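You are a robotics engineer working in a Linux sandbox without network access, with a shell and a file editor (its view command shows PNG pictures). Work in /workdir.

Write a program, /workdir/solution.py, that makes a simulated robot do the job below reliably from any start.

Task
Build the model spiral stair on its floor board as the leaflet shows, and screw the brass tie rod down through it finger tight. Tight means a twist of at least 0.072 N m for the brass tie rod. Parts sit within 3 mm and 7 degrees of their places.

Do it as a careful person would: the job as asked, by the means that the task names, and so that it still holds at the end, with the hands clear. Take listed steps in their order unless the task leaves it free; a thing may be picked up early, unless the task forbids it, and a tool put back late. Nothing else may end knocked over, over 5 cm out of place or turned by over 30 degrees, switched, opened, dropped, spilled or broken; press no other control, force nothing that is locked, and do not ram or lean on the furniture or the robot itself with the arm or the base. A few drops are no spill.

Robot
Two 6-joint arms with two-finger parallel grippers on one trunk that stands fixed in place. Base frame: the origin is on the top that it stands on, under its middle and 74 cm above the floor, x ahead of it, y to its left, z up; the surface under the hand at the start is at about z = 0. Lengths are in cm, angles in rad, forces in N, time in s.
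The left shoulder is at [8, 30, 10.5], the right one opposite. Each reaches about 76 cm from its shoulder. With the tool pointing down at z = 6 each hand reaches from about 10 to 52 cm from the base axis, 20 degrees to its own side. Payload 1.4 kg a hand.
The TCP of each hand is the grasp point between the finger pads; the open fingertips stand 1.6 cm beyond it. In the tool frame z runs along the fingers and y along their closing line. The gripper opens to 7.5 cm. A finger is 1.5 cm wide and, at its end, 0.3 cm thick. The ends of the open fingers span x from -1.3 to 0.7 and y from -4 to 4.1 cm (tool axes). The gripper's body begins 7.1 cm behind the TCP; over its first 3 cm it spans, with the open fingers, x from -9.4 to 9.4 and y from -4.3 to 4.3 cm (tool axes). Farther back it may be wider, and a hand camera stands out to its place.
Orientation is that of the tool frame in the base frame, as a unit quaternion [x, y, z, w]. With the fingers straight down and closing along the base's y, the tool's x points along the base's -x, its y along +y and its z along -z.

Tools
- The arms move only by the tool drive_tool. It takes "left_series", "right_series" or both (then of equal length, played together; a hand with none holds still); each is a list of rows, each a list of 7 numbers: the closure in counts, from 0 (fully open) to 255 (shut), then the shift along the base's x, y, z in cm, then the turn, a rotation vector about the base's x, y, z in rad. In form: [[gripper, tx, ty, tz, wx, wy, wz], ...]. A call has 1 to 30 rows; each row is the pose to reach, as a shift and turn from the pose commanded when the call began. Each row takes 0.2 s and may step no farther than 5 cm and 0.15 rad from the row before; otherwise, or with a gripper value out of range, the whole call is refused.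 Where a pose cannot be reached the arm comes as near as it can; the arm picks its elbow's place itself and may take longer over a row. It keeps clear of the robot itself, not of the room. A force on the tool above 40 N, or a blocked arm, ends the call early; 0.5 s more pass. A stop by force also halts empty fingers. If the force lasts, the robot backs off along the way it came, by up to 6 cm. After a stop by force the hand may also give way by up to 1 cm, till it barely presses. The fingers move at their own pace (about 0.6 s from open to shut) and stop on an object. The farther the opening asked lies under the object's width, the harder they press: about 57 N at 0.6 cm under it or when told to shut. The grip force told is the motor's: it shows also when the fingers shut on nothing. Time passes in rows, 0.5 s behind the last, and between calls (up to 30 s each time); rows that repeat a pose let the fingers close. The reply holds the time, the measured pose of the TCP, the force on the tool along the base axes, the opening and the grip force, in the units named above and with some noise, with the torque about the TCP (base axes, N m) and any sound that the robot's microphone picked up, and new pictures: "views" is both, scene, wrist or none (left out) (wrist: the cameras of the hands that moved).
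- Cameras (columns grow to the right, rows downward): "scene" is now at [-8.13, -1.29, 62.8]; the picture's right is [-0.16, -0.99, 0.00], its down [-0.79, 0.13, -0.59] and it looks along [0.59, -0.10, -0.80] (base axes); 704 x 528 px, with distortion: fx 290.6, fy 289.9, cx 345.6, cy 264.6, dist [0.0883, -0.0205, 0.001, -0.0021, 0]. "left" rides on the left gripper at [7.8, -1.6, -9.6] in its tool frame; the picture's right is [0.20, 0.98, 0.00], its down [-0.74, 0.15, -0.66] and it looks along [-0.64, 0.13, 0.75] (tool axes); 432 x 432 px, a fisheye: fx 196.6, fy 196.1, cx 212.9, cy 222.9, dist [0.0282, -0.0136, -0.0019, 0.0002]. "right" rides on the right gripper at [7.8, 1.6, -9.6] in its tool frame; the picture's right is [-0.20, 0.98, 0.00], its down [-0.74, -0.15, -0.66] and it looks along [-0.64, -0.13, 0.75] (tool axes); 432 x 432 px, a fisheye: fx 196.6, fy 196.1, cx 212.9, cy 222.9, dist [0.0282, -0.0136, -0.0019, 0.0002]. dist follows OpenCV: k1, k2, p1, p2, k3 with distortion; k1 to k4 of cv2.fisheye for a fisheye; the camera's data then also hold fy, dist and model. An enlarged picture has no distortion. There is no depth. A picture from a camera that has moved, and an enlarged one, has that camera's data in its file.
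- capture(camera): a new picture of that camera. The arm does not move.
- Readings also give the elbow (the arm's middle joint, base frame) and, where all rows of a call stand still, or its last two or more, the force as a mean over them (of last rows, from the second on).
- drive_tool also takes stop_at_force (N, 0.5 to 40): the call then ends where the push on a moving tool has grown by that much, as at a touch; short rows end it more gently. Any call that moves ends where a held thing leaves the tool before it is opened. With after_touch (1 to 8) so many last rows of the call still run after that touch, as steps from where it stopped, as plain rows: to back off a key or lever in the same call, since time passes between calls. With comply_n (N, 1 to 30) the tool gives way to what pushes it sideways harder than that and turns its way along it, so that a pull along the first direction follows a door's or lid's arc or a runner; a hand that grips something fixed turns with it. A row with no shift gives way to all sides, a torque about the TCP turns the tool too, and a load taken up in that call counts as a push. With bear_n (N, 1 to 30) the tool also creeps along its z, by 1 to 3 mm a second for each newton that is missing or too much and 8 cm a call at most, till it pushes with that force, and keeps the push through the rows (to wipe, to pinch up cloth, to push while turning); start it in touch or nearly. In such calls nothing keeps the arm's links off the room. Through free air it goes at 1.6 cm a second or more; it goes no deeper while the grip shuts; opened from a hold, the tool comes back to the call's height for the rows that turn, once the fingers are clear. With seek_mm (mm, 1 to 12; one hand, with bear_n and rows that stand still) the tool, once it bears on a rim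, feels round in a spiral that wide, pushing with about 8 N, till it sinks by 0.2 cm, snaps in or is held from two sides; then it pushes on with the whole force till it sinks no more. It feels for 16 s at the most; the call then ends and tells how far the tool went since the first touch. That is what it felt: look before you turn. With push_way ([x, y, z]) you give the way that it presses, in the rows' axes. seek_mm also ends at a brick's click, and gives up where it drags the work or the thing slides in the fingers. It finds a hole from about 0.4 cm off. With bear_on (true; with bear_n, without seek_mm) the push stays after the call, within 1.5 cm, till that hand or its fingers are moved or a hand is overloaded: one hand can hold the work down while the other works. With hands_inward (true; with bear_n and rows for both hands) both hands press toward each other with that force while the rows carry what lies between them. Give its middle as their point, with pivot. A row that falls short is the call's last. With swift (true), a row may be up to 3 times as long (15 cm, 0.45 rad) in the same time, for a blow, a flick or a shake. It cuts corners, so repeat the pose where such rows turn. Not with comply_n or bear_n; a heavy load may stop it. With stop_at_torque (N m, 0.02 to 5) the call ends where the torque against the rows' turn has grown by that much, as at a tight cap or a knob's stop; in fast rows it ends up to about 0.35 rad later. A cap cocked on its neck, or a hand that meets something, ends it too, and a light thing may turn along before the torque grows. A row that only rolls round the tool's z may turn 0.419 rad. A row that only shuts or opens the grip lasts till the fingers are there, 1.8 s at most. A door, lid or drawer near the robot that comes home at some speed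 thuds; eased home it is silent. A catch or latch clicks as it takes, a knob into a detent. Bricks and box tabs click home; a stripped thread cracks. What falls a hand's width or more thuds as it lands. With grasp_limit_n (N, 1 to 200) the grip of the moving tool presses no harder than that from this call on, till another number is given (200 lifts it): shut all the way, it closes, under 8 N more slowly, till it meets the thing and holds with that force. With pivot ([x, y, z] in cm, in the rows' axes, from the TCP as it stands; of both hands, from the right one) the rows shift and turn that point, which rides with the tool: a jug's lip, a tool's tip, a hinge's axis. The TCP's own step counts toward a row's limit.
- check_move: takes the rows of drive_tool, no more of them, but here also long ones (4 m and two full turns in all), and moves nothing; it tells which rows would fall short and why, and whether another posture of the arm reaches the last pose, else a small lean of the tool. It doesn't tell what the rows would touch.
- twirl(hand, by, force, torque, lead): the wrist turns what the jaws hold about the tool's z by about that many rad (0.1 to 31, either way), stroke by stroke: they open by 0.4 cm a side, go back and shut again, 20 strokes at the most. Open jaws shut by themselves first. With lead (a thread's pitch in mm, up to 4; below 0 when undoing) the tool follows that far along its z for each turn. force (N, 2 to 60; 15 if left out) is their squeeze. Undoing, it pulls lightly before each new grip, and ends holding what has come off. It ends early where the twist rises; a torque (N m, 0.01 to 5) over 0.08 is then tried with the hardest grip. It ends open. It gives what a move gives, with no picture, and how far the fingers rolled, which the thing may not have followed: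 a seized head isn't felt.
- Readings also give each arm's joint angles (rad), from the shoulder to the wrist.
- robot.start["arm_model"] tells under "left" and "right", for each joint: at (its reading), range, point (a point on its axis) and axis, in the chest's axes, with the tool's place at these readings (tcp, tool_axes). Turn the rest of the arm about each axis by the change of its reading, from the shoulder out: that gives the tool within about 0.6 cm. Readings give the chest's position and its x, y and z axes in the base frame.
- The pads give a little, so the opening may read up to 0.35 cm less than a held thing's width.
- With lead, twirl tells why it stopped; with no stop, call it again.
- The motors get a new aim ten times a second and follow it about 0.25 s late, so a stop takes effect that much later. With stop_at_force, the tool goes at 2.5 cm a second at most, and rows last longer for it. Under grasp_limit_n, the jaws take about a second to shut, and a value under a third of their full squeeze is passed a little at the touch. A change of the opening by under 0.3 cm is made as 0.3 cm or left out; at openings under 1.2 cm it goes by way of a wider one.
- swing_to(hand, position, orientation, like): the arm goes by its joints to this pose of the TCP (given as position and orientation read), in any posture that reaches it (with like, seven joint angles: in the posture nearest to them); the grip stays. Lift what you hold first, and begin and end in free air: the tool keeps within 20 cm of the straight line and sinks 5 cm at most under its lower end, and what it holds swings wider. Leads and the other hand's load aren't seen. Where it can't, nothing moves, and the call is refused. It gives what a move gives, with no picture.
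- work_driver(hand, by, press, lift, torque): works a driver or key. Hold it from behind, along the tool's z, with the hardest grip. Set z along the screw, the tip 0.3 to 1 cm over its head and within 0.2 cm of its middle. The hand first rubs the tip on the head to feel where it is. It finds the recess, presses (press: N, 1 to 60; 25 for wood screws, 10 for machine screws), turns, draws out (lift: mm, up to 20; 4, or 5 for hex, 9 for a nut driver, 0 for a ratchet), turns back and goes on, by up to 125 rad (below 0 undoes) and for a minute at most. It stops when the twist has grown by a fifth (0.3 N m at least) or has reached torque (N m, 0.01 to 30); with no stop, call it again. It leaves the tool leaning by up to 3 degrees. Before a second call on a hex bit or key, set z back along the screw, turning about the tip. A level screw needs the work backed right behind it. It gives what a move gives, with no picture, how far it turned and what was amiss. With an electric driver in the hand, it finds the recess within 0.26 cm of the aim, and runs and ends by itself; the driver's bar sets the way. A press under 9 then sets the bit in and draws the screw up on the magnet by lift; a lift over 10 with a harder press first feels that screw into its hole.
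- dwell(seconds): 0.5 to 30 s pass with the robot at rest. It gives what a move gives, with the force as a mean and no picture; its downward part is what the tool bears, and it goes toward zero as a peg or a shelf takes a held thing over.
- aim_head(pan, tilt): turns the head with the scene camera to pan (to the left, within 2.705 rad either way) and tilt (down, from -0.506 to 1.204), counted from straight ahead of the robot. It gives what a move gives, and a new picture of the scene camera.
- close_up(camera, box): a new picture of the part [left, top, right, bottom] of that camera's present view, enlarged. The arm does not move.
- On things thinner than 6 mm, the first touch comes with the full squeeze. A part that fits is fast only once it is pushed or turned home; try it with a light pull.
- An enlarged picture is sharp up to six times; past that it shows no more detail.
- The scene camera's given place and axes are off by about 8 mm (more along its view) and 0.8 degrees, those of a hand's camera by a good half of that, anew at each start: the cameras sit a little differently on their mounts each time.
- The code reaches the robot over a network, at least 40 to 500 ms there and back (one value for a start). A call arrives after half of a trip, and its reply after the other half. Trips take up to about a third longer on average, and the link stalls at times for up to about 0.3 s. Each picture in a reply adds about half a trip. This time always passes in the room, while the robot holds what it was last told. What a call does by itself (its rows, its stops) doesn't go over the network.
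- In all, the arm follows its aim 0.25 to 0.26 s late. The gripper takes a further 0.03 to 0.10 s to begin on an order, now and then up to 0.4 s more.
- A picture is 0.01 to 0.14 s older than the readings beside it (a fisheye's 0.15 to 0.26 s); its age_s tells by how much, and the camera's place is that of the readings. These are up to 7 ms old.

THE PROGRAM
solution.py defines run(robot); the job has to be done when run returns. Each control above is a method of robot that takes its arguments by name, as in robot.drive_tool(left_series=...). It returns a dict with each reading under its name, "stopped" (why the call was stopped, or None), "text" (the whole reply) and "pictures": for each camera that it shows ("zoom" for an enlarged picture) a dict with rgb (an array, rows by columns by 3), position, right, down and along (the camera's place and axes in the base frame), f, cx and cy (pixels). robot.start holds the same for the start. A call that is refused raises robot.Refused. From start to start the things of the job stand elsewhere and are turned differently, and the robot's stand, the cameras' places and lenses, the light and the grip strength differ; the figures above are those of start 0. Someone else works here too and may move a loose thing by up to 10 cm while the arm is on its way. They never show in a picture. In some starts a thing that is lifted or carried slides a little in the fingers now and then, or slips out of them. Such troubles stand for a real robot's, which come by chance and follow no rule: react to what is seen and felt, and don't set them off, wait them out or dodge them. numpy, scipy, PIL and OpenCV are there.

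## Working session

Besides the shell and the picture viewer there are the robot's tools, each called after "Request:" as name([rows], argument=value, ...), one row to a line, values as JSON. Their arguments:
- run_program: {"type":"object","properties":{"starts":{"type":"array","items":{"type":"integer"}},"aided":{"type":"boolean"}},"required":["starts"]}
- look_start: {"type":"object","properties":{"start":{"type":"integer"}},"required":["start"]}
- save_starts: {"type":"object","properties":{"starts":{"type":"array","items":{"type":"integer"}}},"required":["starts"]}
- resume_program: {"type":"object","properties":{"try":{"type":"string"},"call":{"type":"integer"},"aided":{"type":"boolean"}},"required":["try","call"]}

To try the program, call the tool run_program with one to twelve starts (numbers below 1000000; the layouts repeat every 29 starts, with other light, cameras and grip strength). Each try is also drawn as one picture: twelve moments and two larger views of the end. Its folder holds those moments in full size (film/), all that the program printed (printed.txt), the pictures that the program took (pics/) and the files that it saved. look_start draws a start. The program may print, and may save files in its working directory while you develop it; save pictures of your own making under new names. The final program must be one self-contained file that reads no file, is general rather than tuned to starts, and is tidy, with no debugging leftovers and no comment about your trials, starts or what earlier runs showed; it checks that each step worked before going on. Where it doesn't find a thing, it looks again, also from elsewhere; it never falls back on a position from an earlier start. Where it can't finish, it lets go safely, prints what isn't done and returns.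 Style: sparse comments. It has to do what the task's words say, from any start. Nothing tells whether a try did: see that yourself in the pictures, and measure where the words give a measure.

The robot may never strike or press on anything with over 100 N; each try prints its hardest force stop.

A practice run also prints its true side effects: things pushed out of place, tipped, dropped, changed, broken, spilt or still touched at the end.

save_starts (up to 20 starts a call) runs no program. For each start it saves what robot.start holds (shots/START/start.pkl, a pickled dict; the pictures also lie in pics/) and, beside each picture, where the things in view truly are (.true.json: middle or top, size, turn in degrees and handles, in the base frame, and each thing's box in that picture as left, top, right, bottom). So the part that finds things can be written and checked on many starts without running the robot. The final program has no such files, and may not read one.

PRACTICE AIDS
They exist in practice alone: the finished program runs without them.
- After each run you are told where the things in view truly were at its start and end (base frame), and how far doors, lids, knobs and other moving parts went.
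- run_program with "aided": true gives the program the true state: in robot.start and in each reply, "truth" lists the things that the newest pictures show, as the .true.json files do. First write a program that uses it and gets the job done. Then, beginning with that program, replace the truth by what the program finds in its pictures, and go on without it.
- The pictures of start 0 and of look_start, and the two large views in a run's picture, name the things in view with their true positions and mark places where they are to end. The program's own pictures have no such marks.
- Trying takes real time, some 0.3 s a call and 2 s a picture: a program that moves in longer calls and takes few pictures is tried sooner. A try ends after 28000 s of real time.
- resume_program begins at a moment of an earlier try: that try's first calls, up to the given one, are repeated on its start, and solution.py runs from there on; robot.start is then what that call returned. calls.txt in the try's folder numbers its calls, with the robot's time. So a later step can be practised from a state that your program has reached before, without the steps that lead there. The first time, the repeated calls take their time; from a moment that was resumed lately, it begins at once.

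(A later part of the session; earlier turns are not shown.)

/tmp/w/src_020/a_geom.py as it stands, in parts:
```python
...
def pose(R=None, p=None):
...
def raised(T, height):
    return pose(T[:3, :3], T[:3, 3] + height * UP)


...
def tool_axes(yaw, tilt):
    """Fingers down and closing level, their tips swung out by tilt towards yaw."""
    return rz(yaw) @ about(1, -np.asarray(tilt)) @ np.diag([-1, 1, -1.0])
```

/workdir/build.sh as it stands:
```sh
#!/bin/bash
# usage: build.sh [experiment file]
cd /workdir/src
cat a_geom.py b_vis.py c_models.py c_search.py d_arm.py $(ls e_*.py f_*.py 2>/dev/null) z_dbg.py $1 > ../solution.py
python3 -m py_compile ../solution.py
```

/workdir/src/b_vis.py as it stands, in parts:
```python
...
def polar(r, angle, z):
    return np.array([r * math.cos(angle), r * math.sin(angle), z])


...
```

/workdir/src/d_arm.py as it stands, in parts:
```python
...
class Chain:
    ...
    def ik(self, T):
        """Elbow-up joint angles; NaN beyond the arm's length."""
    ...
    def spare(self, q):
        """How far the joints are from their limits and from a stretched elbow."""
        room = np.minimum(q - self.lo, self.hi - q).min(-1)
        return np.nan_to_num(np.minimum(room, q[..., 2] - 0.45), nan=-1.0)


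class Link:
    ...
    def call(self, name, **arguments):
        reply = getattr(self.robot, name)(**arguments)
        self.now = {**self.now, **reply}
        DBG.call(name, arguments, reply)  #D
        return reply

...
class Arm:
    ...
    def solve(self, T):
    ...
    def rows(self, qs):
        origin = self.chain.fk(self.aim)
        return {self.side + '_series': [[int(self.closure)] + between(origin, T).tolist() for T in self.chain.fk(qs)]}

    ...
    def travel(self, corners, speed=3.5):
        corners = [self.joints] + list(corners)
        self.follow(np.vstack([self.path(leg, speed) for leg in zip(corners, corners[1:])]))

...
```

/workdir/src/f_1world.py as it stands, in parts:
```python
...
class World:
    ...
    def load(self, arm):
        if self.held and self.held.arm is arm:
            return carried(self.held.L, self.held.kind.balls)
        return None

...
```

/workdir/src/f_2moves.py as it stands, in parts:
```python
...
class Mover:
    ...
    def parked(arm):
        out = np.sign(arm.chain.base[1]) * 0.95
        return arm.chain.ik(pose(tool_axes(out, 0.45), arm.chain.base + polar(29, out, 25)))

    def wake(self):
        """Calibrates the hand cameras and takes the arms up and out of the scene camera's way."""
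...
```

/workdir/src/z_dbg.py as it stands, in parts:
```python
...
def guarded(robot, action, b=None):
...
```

```bash
cd /workdir; grep -E "plan \[|CHOSE|restage|SEATED" runs/021_start8/log.txt | sed -n '16,36p' | cut -c1-200; echo; grep -E "plan \[|CHOSE|restage|SEATED|TEXT|SETB|route" runs/021_start11/log.txt | awk -F'[[ ]' '$2>=300 && $2<=370' | cut -c1-220; python3 - <<'E'
import pickle,numpy as np
np.set_printoptions(precision=2,suppress=True,linewidth=200)
log,data=pickle.load(open('runs/021_start11/data.pkl','rb'))
for i in range(341,347):
    n,a,r=log[i]; print(i+1,n,list(a),r.get('right_position'),r.get('right_joint angles'),r.get('left_joint angles'))
E
```

```text
[208 277s] plan [(5, 3, 4.6), (6, 4, 15.2), (7, 2, 7.2), (8, 0, 7.1), (9, 1, 5.0)]
[208 277s] CHOSE right tread [ 42.67 -21.75   0.   -63.85   0.     0.  ] grasp yaw 156.0 tilt 0.42 False
[242 317s] SEATED 5 0.395
[243 321s] plan [(6, 3, 15.2), (7, 2, 7.2), (8, 0, 7.1), (9, 1, 5.0)]
[243 321s] CHOSE left tread [ 13.56 -24.36   0.   -34.39   0.     0.  ] grasp yaw -24.0 tilt 0.56 False
[249 339s] plan [(6, 3, 15.3), (7, 2, 7.2), (8, 0, 7.1), (9, 1, 5.0)]
[249 339s] CHOSE left tread [ 13.56 -24.36   0.   -34.39   0.     0.  ] grasp yaw -24.0 tilt 0.56 False
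[252 341s] plan [(6, 3, 15.3), (7, 2, 7.2), (8, 0, 7.1), (9, 1, 5.0)]
[252 341s] CHOSE left tread [ 13.56 -24.36   0.   -34.39   0.     0.  ] grasp yaw -24.0 tilt 0.56 False
[255 344s] plan [(6, 3, 15.3), (7, 2, 7.2), (8, 0, 7.1), (9, 1, 5.0)]
[255 344s] CHOSE left tread [ 13.56 -24.36   0.   -34.39   0.     0.  ] grasp yaw -24.0 tilt 0.56 False
[258 347s] plan [(6, 3, 15.3), (7, 2, 7.2), (8, 0, 7.1), (9, 1, 5.0)]
[258 347s] CHOSE left tread [ 13.56 -24.36   0.   -34.39   0.     0.  ] grasp yaw -24.0 tilt 0.56 False
[261 349s] plan [(6, 3, 15.3), (7, 2, 7.2), (8, 0, 7.1), (9, 1, 5.0)]
[261 349s] CHOSE left tread [ 13.56 -24.36   0.   -34.39   0.     0.  ] grasp yaw -24.0 tilt 0.56 False
[264 352s] plan [(6, 3, 15.4), (7, 2, 7.2), (8, 0, 7.1), (9, 1, 5.0)]
[264 352s] CHOSE left tread [ 13.56 -24.36   0.   -34.39   0.     0.  ] grasp yaw -24.0 tilt 0.56 False
[267 355s] plan [(6, 3, 15.4), (7, 2, 7.2), (8, 0, 7.1), (9, 1, 5.0)]
[267 355s] CHOSE left tread [ 13.56 -24.36   0.   -34.39   0.     0.  ] grasp yaw -24.0 tilt 0.56 False
[270 358s] plan [(6, 3, 15.4), (7, 2, 7.2), (8, 0, 7.1), (9, 1, 5.0)]
[270 358s] CHOSE left tread [ 13.56 -24.36   0.   -34.39   0.     0.  ] grasp yaw -24.0 tilt 0.56 False

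[304 381s] SEATED 7 -0.286
[305 384s] plan [(8, 0, 11.4), (9, 1, 30.0)]
[305 384s] CHOSE right tread [ 15.38 -23.86   0.   -35.36   0.     0.  ] grasp yaw -0.0 tilt 0.28 False
[305 384s] route left 2 [[23.0, 35.0, 28.0], [23.0, 53.0, 24.0]]
[307 391s] route right 1 [[15.0, -24.0, 10.0]]
[310 395s] plan [(8, 0, 12.3), (9, 1, 30.0)]
[310 395s] CHOSE left tread [ 15.38 -23.86   0.   -35.36   0.     0.  ] grasp yaw -72.0 tilt 0.56 False
[310 395s] route right 1 [[22.0, -54.0, 26.0]]
[311 399s] route left 2 [[21.0, -21.0, 25.0], [16.0, -23.0, 10.0]]
[315 409s] plan [(8, 0, 12.6), (9, 1, 30.0)]
[315 409s] CHOSE left tread [ 15.38 -23.86   0.   -35.36   0.     0.  ] grasp yaw -48.0 tilt 0.56 False
[315 409s] route left 2 [[17.0, -23.0, 10.0], [15.0, -23.0, 10.0]]
[318 413s] plan [(8, 0, 30.0), (9, 1, 30.0)]
[318 413s] route left 2 [[17.0, -11.0, 22.0], [23.0, 53.0, 24.0]]
[321 422s] restage tread [ 15.38 -23.86   0.   -35.36   0.     0.  ] 8.366 [  21.55  -40.72    0.   -104.05    0.      0.  ] 151
[321 422s] CHOSE right tread [ 15.38 -23.86   0.   -35.36   0.     0.  ] grasp yaw 120.0 tilt 0.14 [  21.55  -40.72    0.   -104.05    0.      0.  ]
[321 422s] route right 1 [[15.0, -24.0, 10.0]]
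[324 437s] plan [(8, 0, 30.0), (9, 1, 30.0)]
[324 437s] route right 1 [[22.0, -54.0, 26.0]]
[326 444s] restage tread [ 15.38 -23.86   0.   -35.36   0.     0.  ] 8.944 [ 39.03 -33.74   0.   -41.46   0.     0.  ] 151
[326 444s] CHOSE right tread [ 15.38 -23.86   0.   -35.36   0.     0.  ] grasp yaw 144.0 tilt 0.14 [ 39.03 -33.74   0.   -41.46   0.     0.  ]
[326 444s] route right 1 [[15.0, -24.0, 10.0]]
[330 461s] plan [(8, 0, 30.0), (9, 1, 30.0)]
[330 461s] route right 1 [[22.0, -54.0, 26.0]]
[333 469s] restage tread [ 15.38 -23.86   0.   -35.36   0.     0.  ] 8.731 [  28.95  -35.99    0.   -103.15    0.      0.  ] 151
[333 469s] CHOSE right tread [ 15.38 -23.86   0.   -35.36   0.     0.  ] grasp yaw 156.0 tilt 0.0 [  28.95  -35.99    0.   -103.15    0.      0.  ]
[333 469s] route right 1 [[15.0, -24.0, 10.0]]
[337 486s] plan [(8, 0, 30.0), (9, 1, 30.0)]
[337 486s] route right 1 [[22.0, -54.0, 26.0]]
[340 494s] restage tread [ 15.38 -23.86   0.   -35.36   0.     0.  ] 10.834 [ 15.96   8.69   0.   -12.32   0.     0.  ] 151
[340 494s] CHOSE left tread [ 15.38 -23.86   0.   -35.36   0.     0.  ] grasp yaw -24.0 tilt 0.56 [ 15.96   8.69   0.   -12.32   0.     0.  ]
[340 494s] route left 2 [[26.0, -16.0, 24.0], [15.0, -23.0, 10.0]]
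[342 511s] TEXT left hand out of reach, approached as far as the arm can: row 5 (row 5: the arm would meet the other arm; short by 1.3 cm and 0.017 rad)
[344 511s] plan [(8, 0, 90.0), (9, 1, 30.0)]
[344 511s] route left 2 [[17.0, -15.0, 19.0], [23.0, 53.0, 24.0]]
[345 512s] TEXT left hand out of reach, approached as far as the arm can: row 1 (row 1: the arm would meet the other arm; short by 1.7 cm and 0.035 rad)
[345 512s] SETBACK row 1 steps farther than a row can; nothing moved _answer:54 < call:68 < call:672 < send:772 < follow:805 < travel:831 < go:1359 < park:1363 < restage:1529 < choose:1520 < step:1760 < advance:2153 < wo
[345 512s] route left 2 [[18.0, -10.0, 24.0], [23.0, 53.0, 24.0]]
[359 522s] plan [(8, 0, 8.5), (9, 1, 30.0)]
[359 522s] CHOSE right tread [ 15.48 -23.97   0.   -35.18   0.     0.  ] grasp yaw -12.0 tilt 0.42 False
[359 522s] route right 1 [[15.0, -23.0, 10.0]]
[361 528s] plan [(8, 0, 30.0), (9, 1, 30.0)]
[361 528s] route right 1 [[22.0, -54.0, 26.0]]
[363 533s] restage tread [ 15.48 -23.97   0.   -35.18   0.     0.  ] 12.344 [ 35.97 -33.3    0.   -28.24   0.     0.  ] 151
[363 533s] CHOSE right tread [ 15.48 -23.97   0.   -35.18   0.     0.  ] grasp yaw 108.0 tilt 0.14 [ 35.97 -33.3    0.   -28.24   0.     0.  ]
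[363 533s] route right 1 [[16.0, -24.0, 10.0]]
[366 547s] plan [(8, 0, 90.0), (9, 1, 30.0)]
[366 547s] route right 1 [[22.0, -54.0, 26.0]]
[368 553s] restage tread [ 15.48 -23.97   0.   -35.18   0.     0.  ] inf None 501
[368 553s] SETBACK the tread is out of reach choose:1522 < step:1760 < advance:2153 < work:2188
342 drive_tool ['left_series'] [22.83, -53.74, 24.92] [-0.956, -0.066, 0.0, 1.398, 1.36, 1.566, -0.007] [1.442, 0.794, 0.0, 0.761, 0.979, 1.758, 0.332]
343 capture ['camera'] None None None
344 check_move ['left_series'] None None None
345 drive_tool ['left_series'] [22.83, -53.74, 24.92] [-0.956, -0.066, 0.0, 1.398, 1.36, 1.566, -0.007] [1.443, 0.794, 0.0, 0.768, 0.974, 1.761, 0.335]
346 drive_tool ['left_series'] [22.83, -53.74, 24.93] [-0.956, -0.066, 0.0, 1.398, 1.361, 1.566, -0.007] [-0.518, -0.058, 0.0, 1.438, 1.237, 1.621, 0.063]
347 swing_to ['hand', 'position', 'like', 'orientation'] [22.82, -53.74, 24.93] [-0.956, -0.066, 0.0, 1.398, 1.361, 1.566, -0.007] [-0.531, -0.058, 0.0, 1.428, 1.264, 1.593, 0.042]
```

```bash
cd /workdir; grep -h -E "check " runs/021_start11/log.txt | tail -8 | cut -c1-200; grep -h -E "check " runs/021_start8/log.txt | sed -n '6,10p' | cut -c1-200; grep -E "glance inn|part moved|near " runs/021_start8/log.txt | awk -F'[[ ]' '$2>=243 && $2<=262' | cut -c1-150;  grep -E "CHOSE|SETB|near " runs/021_start8/log.txt | tail -3 | cut -c1-150; python3 - <<'E'
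import pickle,numpy as np,collections
log,data=pickle.load(open('runs/021_start8/data.pkl','rb'))
print([l[0] for l in log[243:262]]); print(collections.Counter(l[0] for l in log[243:]))
log,data=pickle.load(open('runs/021_start11/data.pkl','rb'))
for i in (309,314,317,323,329): 
    print(log[i][0], log[i][2]['text'][:400])
E
```

```text
[310 395s] check right hand would fall short: row 1 (row 1: the arm would meet the robot's body; short by 6.7 cm and 0.0 rad; no clear posture reaches the last pose from here; i
[315 409s] check left hand would fall short: row 1 (row 1: the arm would meet the other arm; short by 3.0 cm and 0.0 rad; no clear posture reaches the last pose from here; it do
[318 413s] check left hand would fall short: row 1 (row 1: the arm would meet the other arm; short by 3.4 cm and 0.0 rad; no clear posture reaches the last pose from here; it do
[324 437s] check right hand would fall short: row 1 (row 1: the arm would meet the robot's body; short by 6.3 cm and 0.0 rad; no clear posture reaches the last pose from here; i
[330 461s] check right hand would fall short: row 1 (row 1: the arm would meet the robot's body; short by 3.3 cm and 0.0 rad; another posture of the arm reaches the last pose)
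[337 486s] check right hand would fall short: row 1 (row 1: the arm would meet the robot's body; short by 4.9 cm and 0.0 rad; no clear posture reaches the last pose from here; i
[344 511s] check left hand would fall short: row 1 (row 1: the arm would meet the other arm; short by 9.8 cm and 0.035 rad; no clear posture reaches the last pose from here; it 
[366 547s] check right hand would fall short: row 1 (row 1: the arm would meet the robot's body; short by 4.2 cm and 0.0 rad; no clear posture reaches the last pose from here; i
[211 282s] check every row is in reach
[249 339s] glance innovation [ 3.69  1.58 -1.64 -0.36 -0.2   0.11] 2 1
[252 341s] glance innovation [ 0.3  -0.33 -0.42 -0.04 -0.15  0.08] 2 1
[255 344s] glance innovation [ 0.02  0.03 -0.19 -0.02 -0.03 -0.08] 2 1
[258 347s] glance innovation [-0.03 -0.04 -0.03 -0.1   0.04  0.  ] 2 2
[261 349s] glance innovation [-0.08 -0.09  0.09 -0.04  0.04 -0.02] 2 2
[3322 3224s] CHOSE left tread [ 13.55 -24.36   0.   -34.39   0.     0.  ] grasp yaw -24.0 tilt 0.56 False
[3325 3227s] CHOSE left tread [ 13.55 -24.36   0.   -34.39   0.     0.  ] grasp yaw -24.0 tilt 0.56 False
[3328 3230s] CHOSE left tread [ 13.55 -24.36   0.   -34.39   0.     0.  ] grasp yaw -24.0 tilt 0.56 False
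['drive_tool', 'drive_tool', 'drive_tool', 'drive_tool', 'swing_to', 'capture', 'drive_tool', 'swing_to', 'capture', 'drive_tool', 'swing_to', 'capture', 'drive_tool', 'swing_to', 'capture', 'drive_tool', 'swing_to', 'capture', 'drive_tool']
Counter({'drive_tool': 1034, 'swing_to': 995, 'capture': 959, 'close_up': 110})
check_move right hand would fall short: row 1 (row 1: the arm would meet the robot's body; short by 6.7 cm and 0.0 rad; no clear posture reaches the last pose from here; it does with the tool turned by [-0.192, 0.175, -0.07] rad about the base axes)
check_move left hand would fall short: row 1 (row 1: the arm would meet the other arm; short by 3.0 cm and 0.0 rad; no clear posture reaches the last pose from here; it does with the tool turned by [0.07, 0.209, -0.157] rad about the base axes)
check_move left hand would fall short: row 1 (row 1: the arm would meet the other arm; short by 3.4 cm and 0.0 rad; no clear posture reaches the last pose from here; it does with the tool turned by [-0.017, 0.209, -0.157] rad about the base axes)
check_move right hand would fall short: row 1 (row 1: the arm would meet the robot's body; short by 6.3 cm and 0.0 rad; no clear posture reaches the last pose from here; it does with the tool turned by [-0.262, 0.052, 0.017] rad about the base axes)
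check_move right hand would fall short: row 1 (row 1: the arm would meet the robot's body; short by 3.3 cm and 0.0 rad; another posture of the arm reaches the last pose)
```

```bash
cd /workdir; cat > src/x_exp13.py <<'E'
def run(robot):
    def action(b):
        b.wake(); rng=np.random.default_rng(0); out=[]
        for arm in b.arms[::-1]:
            other=b.arms[arm.side=='left']
            sg=np.sign(arm.chain.base[1])
            for zone,base,count in (('own',arm.chain.base,420),('other',other.chain.base,160),('mast',np.zeros(3),80)):
                if zone=='own': home=pose(tool_axes(-sg*0.5,0.3),arm.chain.base+polar(24,-sg*0.5,20))
                else: home=pose(tool_axes(-sg*1.2,0.4),[22,-sg*8,20])
                arm.travel([arm.solve(home)])
                n=0
                while n<(count if arm.side=='right' else count//2):
                    a=rng.uniform(-np.pi,np.pi); r=rng.uniform(7,19)
                    p=base+polar(r,a,1.2)
                    if p[0]<1: continue
                    T=pose(tool_axes(rng.uniform(-np.pi,np.pi),rng.uniform(-0.3,0.7)),p)
                    Ts=np.array([raised(T,h) for h in (16,8,0)])
                    qs=arm.chain.ik(Ts)
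                    if arm.chain.spare(qs).min()<0.03: continue
                    way=np.vstack([np.linspace(arm.aim,qs[0],5)[1:],qs[2]])
                    try: t=b.link.call('check_move',**arm.rows(way))['text']
                    except robot.Refused as e: t='refused '+str(e)
                    out.append((arm.side,zone,T,other.joints,t)); n+=1
            arm.travel([b.parked(arm)])
        pickle.dump(out,open('self.pkl','wb'))
    guarded(robot, action)
E
./build.sh x_exp13.py
```

```text
(no output)
```

Request:
run_program(starts=[11], aided=true)

```text
start 11: the program ran to its end; ended at 115 s after 1011 calls; force stops 0; side effects: none; picture: runs/022_start11/film.png
truly, at the start (base frame, cm): stair floor board middle [32.5, -8.0, 3.2], turned -90.0 degrees; stair tread middle [42.9, 21.2, 3.3], turned 34.0 degrees; stair tread middle [17.8, -14.8, 3.3], turned -178.0 degrees; stair tread middle [31.4, 7.7, 3.3], turned 34.0 degrees; stair tread middle [34.5, -24.9, 3.3], turned 144.0 degrees; stair tread middle [41.5, 9.1, 3.3], turned -4.0 degrees; stair tread middle [32.0, -38.3, 3.3], turned -122.0 degrees; stair tread middle [21.3, 9.4, 3.3], turned 121.0 degrees; stair tread middle [17.2, -26.2, 3.3], turned -36.0 degrees; stair tread middle [16.5, -4.3, 3.3], turned 161.0 degrees; stair landing middle [48.0, -18.1, 3.4], turned -141.0 degrees; brass tie rod middle [25.4, 19.1, 9.6], turned 90.0 degrees; fire log pack middle [35.0, 35.0, 0.9], turned -82.0 degrees; brick panel pack middle [24.5, 35.0, 0.8], turned -10.0 degrees; brown card box right lid wing middle [32.5, 45.9, 0.2], turned to 0.0 degrees (shut 90.0, open 0.0); brown card box right back ear middle [23.8, 44.8, 0.2], turned to 0.0 degrees (shut 90.0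, open 0.0)
truly, at the end (base frame, cm): stair floor board middle [32.5, -8.0, 3.2], turned -90.0 degrees; stair tread middle [42.9, 21.2, 3.3], turned 34.0 degrees; stair tread middle [17.8, -14.8, 3.3], turned -178.0 degrees; stair tread middle [31.4, 7.7, 3.3], turned 34.0 degrees; stair tread middle [34.5, -24.9, 3.3], turned 144.0 degrees; stair tread middle [41.5, 9.1, 3.3], turned -4.0 degrees; stair tread middle [32.0, -38.3, 3.3], turned -122.0 degrees; stair tread middle [21.3, 9.4, 3.3], turned 121.0 degrees; stair tread middle [17.2, -26.2, 3.3], turned -36.0 degrees; stair tread middle [16.5, -4.3, 3.3], turned 161.0 degrees; stair landing middle [48.0, -18.1, 3.4], turned -141.0 degrees; brass tie rod middle [25.4, 19.1, 9.6], turned 90.0 degrees; brown card box back wall middle [23.8, 55.0, 0.2], turned to -0.0 degrees (shut 90.0, open 0.0); brown card box right back ear middle [23.8, 44.8, 0.2], turned to 0.0 degrees (shut 90.0, open 0.0); brown card box middle [14.8, 55.0, 0.2], turned -90.0 degrees; brown card box lid middle [32.3, 55.0, 0.2], turned to -0.0 degrees (shut 90.0, open 0.0)
truly, parts that move: brown card box right lid wing turns from 90 (shut) to 0 (open) degrees: 0 at the start, 0 to 0 on the way, 0 at the end; brown card box right back ear turns from 90 (shut) to 0 (open) degrees: 0 at the start, 0 to 0 on the way, 0 at the end; brown card box back wall turns from 90 (shut) to 0 (open) degrees: -0 at the start, -0 to -0 on the way, -0 at the end; brown card box lid turns from 90 (shut) to 0 (open) degrees: -0 at the start, -0 to -0 on the way, -0 at the end
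real 131 cpu 5 stack 0 tight False []
```

```bash
cd /workdir; ls; wc -l src/*; cat build.sh; ls runs | tail -20
```

```text
__pycache__
build.sh
dev
pics
runs
shots
solution.py
src
start0
   106 src/a_geom.py
   262 src/b_vis.py
   117 src/c_models.py
   107 src/c_search.py
   314 src/d_arm.py
   143 src/e_plan.py
   280 src/f_1world.py
   135 src/f_2moves.py
   300 src/f_3stack.py
   251 src/f_4rod.py
   123 src/f_5screw.py
    74 src/f_6job.py
    71 src/x_exp10.py
    68 src/x_exp11.py
    34 src/x_exp12.py
    26 src/x_exp13.py
    80 src/x_exp4.py
    21 src/x_exp5.py
    15 src/x_exp6.py
    40 src/x_exp7.py
    25 src/x_exp8.py
    27 src/x_exp9.py
     5 src/x_full.py
    91 src/z_dbg.py
  2715 total
#!/bin/bash
# usage: build.sh [experiment file]
cd /workdir/src
cat a_geom.py b_vis.py c_models.py c_search.py d_arm.py $(ls e_*.py f_*.py 2>/dev/null) z_dbg.py $1 > ../solution.py
python3 -m py_compile ../solution.py
013_start0
014_start0
015_start0
016_start0
017_start0
018_start0
019_start1
019_start3
020_start1
020_start2
020_start4
020_start5
021_start10
021_start11
021_start5
021_start6
021_start7
021_start8
021_start9
022_start11
```

```bash
cd /workdir; cat src/a_geom.py src/d_arm.py
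```

```text
"""Builds the model spiral stair on its floor board and screws the tie rod down finger tight."""
import contextlib
import copy
import functools
import itertools
import math

import cv2
import numpy as np
from scipy.optimize import linear_sum_assignment
from scipy.sparse.csgraph import dijkstra
from scipy.spatial import ConvexHull
from scipy.spatial.distance import cdist
from scipy.spatial.transform import Rotation

UP = np.array([0, 0, 1.0])


class Halted(Exception):
    """A step did not go as planned."""


# ---------------------------------------------------------------- poses

def unit(v):
    return v / np.linalg.norm(v, axis=-1, keepdims=True)


def wrap(a):
    return (a + np.pi) % (2 * np.pi) - np.pi


def rot(v):
    return cv2.Rodrigues(np.array(v, float))[0]


def rotvec(R):
    return Rotation.from_matrix(R).as_rotvec()


def about(axis, angle):
    """Turns about a coordinate axis, for one angle or an array of them."""
    c, s = np.cos(angle), np.sin(angle)
    i, j = (axis + 1) % 3, (axis + 2) % 3
    R = np.zeros(np.shape(angle) + (3, 3))
    R[..., axis, axis], R[..., i, i], R[..., j, j], R[..., i, j], R[..., j, i] = 1, c, c, -s, s
    return R


def rz(angle):
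    return about(2, angle)


def onto(a, b):
    """The least turn that takes direction a to direction b."""
    axis = np.cross(unit(a), unit(b))
    size = np.linalg.norm(axis)
    return rot(axis / max(size, 1e-12) * math.atan2(size, unit(a) @ unit(b)))


def ortho(R):
    u, _, vt = np.linalg.svd(R)
    return u @ vt


def pose(R=None, p=None):
    T = np.eye(4)
    if R is not None:
        T[:3, :3] = R
    if p is not None:
        T[:3, 3] = p
    return T


def inv(T):
    return pose(T[:3, :3].T, -T[:3, :3].T @ T[:3, 3])


def apply(T, points):
    return np.asarray(points, float) @ T[:3, :3].T + T[:3, 3]


def nudge(T, d):
    return pose(rot(d[3:]) @ T[:3, :3], T[:3, 3] + d[:3])


def raised(T, height):
    return pose(T[:3, :3], T[:3, 3] + height * UP)


def between(A, B):
    """Shift and turn that take pose A to pose B."""
    return np.r_[B[:3, 3] - A[:3, 3], rotvec(B[:3, :3] @ A[:3, :3].T)]


def heading(T):
    return math.atan2(T[1, 0] - T[0, 1], T[0, 0] + T[1, 1])


def slant(T):
    return math.acos(min(1.0, T[2, 2]))


def tool_axes(yaw, tilt):
    """Fingers down and closing level, their tips swung out by tilt towards yaw."""
    return rz(yaw) @ about(1, -np.asarray(tilt)) @ np.diag([-1, 1, -1.0])
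# ---------------------------------------------------------------- the arms

OPEN = 3.3


class Chain:
    """Closed-form kinematics of one arm, for single poses or arrays of them."""
    USED = [0, 1, 3, 4, 5, 6]

    def __init__(self, model, chest):
        self.start = np.array(model['at'])[self.USED]
        self.lo, self.hi = np.array(model['range'])[self.USED].T
        points = np.array(model['point'])[self.USED] + chest
        axes = unit(np.array(model['axis'])[self.USED])
        tool = pose(ortho(np.array(model['tool_axes']).T), np.array(model['tcp']) + chest)
        for j in range(6):
            R = rot(-axes[j] * self.start[j])
            back = pose(R, points[j] - R @ points[j])
            points[j:], axes[j:], tool = apply(back, points[j:]), axes[j:] @ R.T, back @ tool
        self.sign = round(axes[0, 2])
        self.base = points[0] * [1, 1, 0]
        self.shoulder = (points[1] - self.base) * [1, 0, 1]
        self.upper, self.fore = np.diff(points[1:4], axis=0) * [1, 0, 1]
        self.neck = (points[4] - points[3]) * UP
        self.zero = np.round(tool[:3, :3])
        self.offset = self.zero.T @ (tool[:3, 3] - points[3] - self.neck) * [1, 0, 1]

    def links(self, q):
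        """Tool poses, and the places of shoulder, elbow, wrist pitch joint and wrist centre."""
        q = np.asarray(q, float)
        R = rz(self.sign * q[..., 0])
        joints = [self.base + R @ self.shoulder]
        for j, link in enumerate((self.upper, self.fore, self.neck)):
            R = R @ about(1, q[..., j + 1])
            joints.append(joints[-1] + R @ link)
        R = R @ about(0, self.sign * q[..., 4]) @ about(1, q[..., 5]) @ self.zero
        T = np.zeros(q.shape[:-1] + (4, 4))
        T[..., :3, :3], T[..., :3, 3], T[..., 3, 3] = R, joints[-1] + R @ self.offset, 1
        return T, np.stack(joints, -2)

    def fk(self, q):
        return self.links(q)[0]

    def jacobian(self, q, held=np.eye(4)):
        T = self.fk(q + np.vstack([np.zeros(6), np.eye(6) * 1e-5])) @ held
        spin = T[1:, :3, :3] @ T[0, :3, :3].T
        return np.c_[T[1:, :3, 3] - T[0, :3, 3], spin[:, 2, 1], spin[:, 0, 2], spin[:, 1, 0]].T * 1e5

    def ik(self, T):
        """Elbow-up joint angles; NaN beyond the arm's length."""
        wrist = T[..., :3, 3] - T[..., :3, :3] @ self.offset - self.base
        swing = np.arctan2(wrist[..., 1], wrist[..., 0])
        M = rz(-swing) @ T[..., :3, :3] @ self.zero.T * self.sign
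        pitch = np.arctan2(M[..., 0, 1], M[..., 2, 1]) % (2 * np.pi)
        x = np.hypot(wrist[..., 0], wrist[..., 1]) - self.shoulder[0] - self.neck[2] * np.sin(pitch)
        z = wrist[..., 2] - self.shoulder[2] - self.neck[2] * np.cos(pitch)
        a, b = np.linalg.norm(self.upper), np.linalg.norm(self.fore)
        with np.errstate(invalid='ignore'):
            bend = np.arccos((x * x + z * z - a * a - b * b) / (2 * a * b))
        lift = np.arctan2(x, z) - np.arctan2(b * np.sin(bend), a + b * np.cos(bend))
        elbow = bend - math.atan2(self.fore[0], self.fore[2])
        return np.stack([self.sign * swing, lift, elbow, pitch - lift - elbow,
                         np.arccos(np.clip(M[..., 1, 1] * self.sign, -1, 1)),
                         np.arctan2(M[..., 1, 0], -M[..., 1, 2])], -1)

    def spare(self, q):
        """How far the joints are from their limits and from a stretched elbow."""
        room = np.minimum(q - self.lo, self.hi - q).min(-1)
        return np.nan_to_num(np.minimum(room, q[..., 2] - 0.45), nan=-1.0)


class Link:
    """The robot, with its latest readings."""

    def __init__(self, robot):
        self.robot, self.now = robot, robot.start
        self.white = {camera: table_colour(picture['rgb']) for camera, picture in robot.start['pictures'].items()}

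    def call(self, name, **arguments):
        reply = getattr(self.robot, name)(**arguments)
        self.now = {**self.now, **reply}
        DBG.call(name, arguments, reply)  #D
        return reply

    def picture(self, camera, box=None):
        if box is None:
            picture = self.call('capture', camera=camera)['pictures'][camera]
        else:
            picture = self.call('close_up', camera=camera, box=[int(round(b)) for b in box])['pictures']['zoom']
        return View(picture, self.white[camera])


class Arm:
    FRICTION = np.array([11, 17, 17, 14, 11, 11]) / 1000
    SCATTER = np.array([1.5, 2.5, 2.5, 1.7, 1.2, 1.2]) / 1000
    WRIST = np.array([0, 0, 0, 1, 1, 1])
    SUBSETS = np.array(list(itertools.product([0, 1], repeat=6)), float)

    def __init__(self, link, side):
        self.link, self.side = link, side
        self.chain = Chain(link.now['arm_model'][side], np.array(link.now['chest position']))
        self.aim, self.astray = self.chain.start.copy(), True
        self.closure = 0
        self.slack = np.array([self.FRICTION, self.FRICTION])
        self.mount = np.eye(4)
        self.camera, self.acquainted = None, False
        self.postures, self.errors = np.zeros((0, 6)), np.zeros((0, 6))
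        self.barred = []

    def read(self, name):
        return np.array(self.link.now[f'{self.side}_{name}'], float)

    @property
    def gap(self):
        return float(self.read('finger_gap'))

    @property
    def joints(self):
        """The coarse joint readings, sharpened by the finer reading of the tool's pose."""
        q = self.read('joint angles')[Chain.USED]
        told = pose(Rotation.from_quat(self.read('orientation')).as_matrix(), self.read('position'))
        weight = np.array([100, 100, 100, 1200, 1200, 1200.0])
        J = self.chain.jacobian(q) * weight[:, None]
        return q + np.linalg.solve(J.T @ J + 1500 ** 2 * np.eye(6), J.T @ (between(self.chain.fk(q), told) * weight))

    def error(self, q):
        """What the readings miss in these postures, as a shift and three wrist angles; near the last sighting, that rules."""
        if len(self.errors) == 0:
            return np.zeros(np.shape(q))
        apart = cdist(np.vstack([np.reshape(q, (-1, 6)), self.postures[-1]]), self.postures, 'sqeuclidean')
        weight = 1 / np.square(0.15 + apart)
        mean = weight @ self.errors / weight.sum(1, keepdims=True)
        return (mean + np.exp(-apart[:, -1:] / 0.6) * (self.errors[-1] - mean[-1]))[:-1].reshape(np.shape(q))

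    def links(self, q, error=None):
        error = self.error(q) if error is None else error
        T, joints = self.chain.links(q + error * self.WRIST)
        T[..., :3, 3] += error[..., :3]
        return T, joints + error[..., None, :3]

    @property
    def tool(self):
        return self.links(self.joints)[0]

    def solve(self, T):
        error = np.broadcast_to(self.error(self.joints), T.shape[:-2] + (6,))
        for _ in range(3):
            told = T.copy()
            told[..., :3, 3] -= error[..., :3]
            q = self.chain.ik(told) - error * self.WRIST
            error = self.error(np.nan_to_num(q))
        return q

    def jacobian(self, held=np.eye(4)):
        q = self.joints
        return self.chain.jacobian(q + self.error(q) * self.WRIST, held)

    def anchor(self, seen, known):
        """Notes the error of the readings, from a pose seen in the tool's frame whose true place is known."""
        q, true = self.joints, known @ inv(seen)
        error, spin = self.error(q), self.jacobian()[3:, 3:]
        DBG.anchor(self, q, true)  #D
        for _ in range(3):
            error[3:] += np.linalg.solve(spin, between(self.links(q, error)[0], true)[3:])
        error[:3] += between(self.links(q, error)[0], true)[:3]
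        apart = np.abs(self.postures - q).max(1)
        others = apart > np.maximum(0.2, 0.4 * np.linalg.norm((self.errors - error)[:, :3], axis=1))
        self.postures, self.errors = np.vstack([self.postures[others], q]), np.vstack([self.errors[others], error])

    def body(self):
        return gripper_model(round(self.gap, 1)), np.eye(4)

    def rows(self, qs):
        origin = self.chain.fk(self.aim)
        return {self.side + '_series': [[int(self.closure)] + between(origin, T).tolist() for T in self.chain.fk(qs)]}

    def send(self, qs, **options):
        for i in range(0, len(qs), 30):
            part = np.clip(qs[i:i + 30], self.chain.lo + 0.004, self.chain.hi - 0.004)
            reply = self.link.call('drive_tool', **self.rows(part), **options)
            self.aim = part[-1]
            if reply.get('stopped') or 'out of reach' in reply['text']:
                self.aim, self.astray = self.joints, True
            if self.astray:
                self.reset_aim()
            if reply.get('stopped'):
                raise Halted(reply['stopped'])

    def reset_aim(self):
        """Rows count from the commanded pose, which a stop or a shortfall leaves unknown: commands it outright."""
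        q = np.clip(self.aim, self.chain.lo + 0.01, self.chain.hi - 0.01)
        T = self.chain.fk(q)
        with contextlib.suppress(self.link.robot.Refused):
            self.link.call('swing_to', hand=self.side, position=T[:3, 3].tolist(), like=np.insert(q, 2, 0).tolist(),
                           orientation=Rotation.from_matrix(T[:3, :3]).as_quat().tolist())
            self.aim, self.astray = q, False

    def allowed(self, goal):
        """Whether the robot would let the hand go straight there."""
        text = self.link.call('check_move', **self.rows(self.solve(goal[None])))['text']
        DBG.say('check', text[:160].replace('\n', ' | '), level=2)  #D
        return 'short by' not in text

    def follow(self, qs, rest=True, **options):
        """Leads each joint along the path by its friction; with rest, the command then goes back to the path's end."""
        qs = np.array(qs)
        before = self.joints
        way, lead = np.zeros(6), []
        for step, whole in zip(np.diff(np.vstack([before, qs]), axis=0), qs - before):
            way = np.where(np.abs(step) > 1e-3 / len(qs), np.sign(step), way)
            lead.append(way * np.where(way > 0, self.slack[0], self.slack[1]))
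        rows = qs + lead
        self.send(np.vstack([rows, rows[-1], rows[-1]] + [qs[-1]] * rest), **options)
        return way

    def path(self, corners, speed):
        """Rows through these joint angles, eased in and out."""
        corners = np.array(corners)
        dense = np.vstack([np.linspace(a, b, 12)[:-1] for a, b in zip(corners, corners[1:])] + [corners[-1]])
        T = self.chain.fk(dense)
        turn = np.linalg.norm(np.diff(T[:, :3, :3], axis=0), axis=(1, 2)) / math.sqrt(2)
        shift = np.linalg.norm(np.diff(T[:, :3, 3], axis=0), axis=1)
        length = np.r_[0, np.cumsum(np.maximum(shift / speed, turn / min(0.1, 0.04 * speed)) + 1e-9)]
        count = int(math.ceil(length[-1] + min(2.0, length[-1])))
        pace = np.minimum(np.minimum(np.arange(1, count + 1), np.arange(count, 0, -1)), 3.0)
        at = np.cumsum(pace) / pace.sum() * length[-1]
        return np.stack([np.interp(at, length, column) for column in dense.T], 1)

    def line(self, goal, speed=2.0):
        start = self.tool
        d = between(start, goal)
        qs = self.solve(np.array([nudge(start, d * s) for s in np.linspace(0, 1, 7)[1:]]))
        if self.chain.spare(qs).min() < -0.005:
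            raise Halted('out of reach')
        self.follow(self.path(np.vstack([self.joints, qs]), speed))

    def travel(self, corners, speed=3.5):
        corners = [self.joints] + list(corners)
        self.follow(np.vstack([self.path(leg, speed) for leg in zip(corners, corners[1:])]))

    def settle(self, goal, held=np.eye(4), near=(0.05, 0.05, 0.08), angle=0.014, rounds=5):
        """Creeps up on a pose of the tool, or of what it holds, with short pulses of as few joints as will do."""
        weight = 1 / np.r_[near, np.broadcast_to(angle, 3)]
        for _ in range(rounds):
            q = self.joints
            miss = between(self.tool @ held, goal) * weight
            DBG.say('    settle', miss / weight * [10, 10, 10, 57, 57, 57], level=2)  #D
            if np.abs(miss).max() < 1:
                return
            J = self.jacobian(held) * weight[:, None]
            Js = J * self.SUBSETS[:, None]
            steps = np.linalg.solve(Js.transpose(0, 2, 1) @ Js + 400 * np.eye(6), (miss @ Js)[..., None])[..., 0]
            cost = np.square(miss - steps @ J.T).sum(1) + self.SUBSETS @ np.square(J * self.SCATTER).sum(0)
            step = steps[1 + cost[1:].argmin()]
            step[np.abs(step) < 1e-3] = 0
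            self.pulse(q, step / max(1, np.abs(step).sum() / 0.08))

    def dip(self, held):
        """The joint step that lowers what is held by 1 cm with the shoulder alone, and the shift and turn it gives."""
        column = self.jacobian(held)[:, 1]
        return np.eye(6)[1] / -column[2], column / -column[2]

    def lower(self, held, depth):
        """Lowers (or raises) by the shoulder alone: friction keeps the other joints, and so the line, steady."""
        q, step = self.joints, self.dip(held)[0] * depth
        self.follow([q + step * share for share in (0.5, 1)])
        DBG.say('      lower', depth, step * 1000, 'got', (self.joints - q) * 1000, level=2)  #D

    def pulse(self, q, step):
        way = self.follow([q + step])
        moved = (self.joints - q) * way
        DBG.say('      pulse', step * 1000, 'got', (self.joints - q) * 1000, 'slack', np.where(way > 0, self.slack[0], self.slack[1]) * np.abs(way) * 1000, level=2)  #D
        short = np.abs(step) - moved
        short = np.where(moved < 7e-4, np.maximum(short, 0.003), 0.6 * short)
        self.slack += np.array([way > 0, way < 0]) * np.clip(short, -0.006, 0.006)
        self.slack = np.clip(self.slack, 0.4 * self.FRICTION, 2 * self.FRICTION)

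    def grip(self, gap, force=30):
        """Moves the fingers and waits till they are there, or hold something."""
        self.closure = int(np.clip(round(255 * (1 - gap / 7.5)), 0, 255))
        q = self.joints
        for _ in range(4):
            self.send([q] * 2, grasp_limit_n=force)
            if abs(self.gap - gap) < 0.25 or gap < self.gap and self.read('gripper_force') > 0.6 * force:
                break

    def look(self, points=None, margin=1.15):
        """A picture of the hand camera in the tool's frame, enlarged to take in these points of that frame."""
        box = None
        if points is not None:
            uv = self.camera.project(points)
            middle = (uv.min(0) + uv.max(0)) / 2 - self.camera.c
            least = 36 * math.cos(min(np.linalg.norm(middle / self.camera.f), 0.95)) ** 2
            half = np.clip(np.ptp(uv, axis=0).max() * margin / 2, least, 130)
            while np.linalg.norm(np.abs(middle) + half) > 1.07 * self.camera.f[0]:
                middle *= 0.99
            middle = np.clip(middle + self.camera.c, half, self.camera.w - half)
            box = np.r_[middle - half, middle + half]
        view = self.link.picture(self.side, box)
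        return view.moved(self.mount @ inv(self.chain.fk(self.joints)))

    def calibrate(self):
        """Finds where the camera really sits, from the fingers in its pictures."""
        self.camera = self.look()
        for gap, reach in ((None, 1.0), (OPEN, 0.2)):
            if gap is None:
                views = [self.camera]
            else:
                self.grip(gap)
                views = [self.look(), self.look(block([-3, 0.4], [-gap / 2 - 0.5, gap / 2 + 0.5], [-2, 1.6]))]
            F, share, _ = fit(*self.body(), views, (), reach, None, (1, 1, 1, 0.004, 0.004, 0.004))
            DBG.say('mount', self.side, between(np.eye(4), F) * [1, 1, 1, 57, 57, 57], share)  #D
            if share > 0.5:
                self.mount, self.camera = inv(F) @ self.mount, self.camera.moved(inv(F))
```

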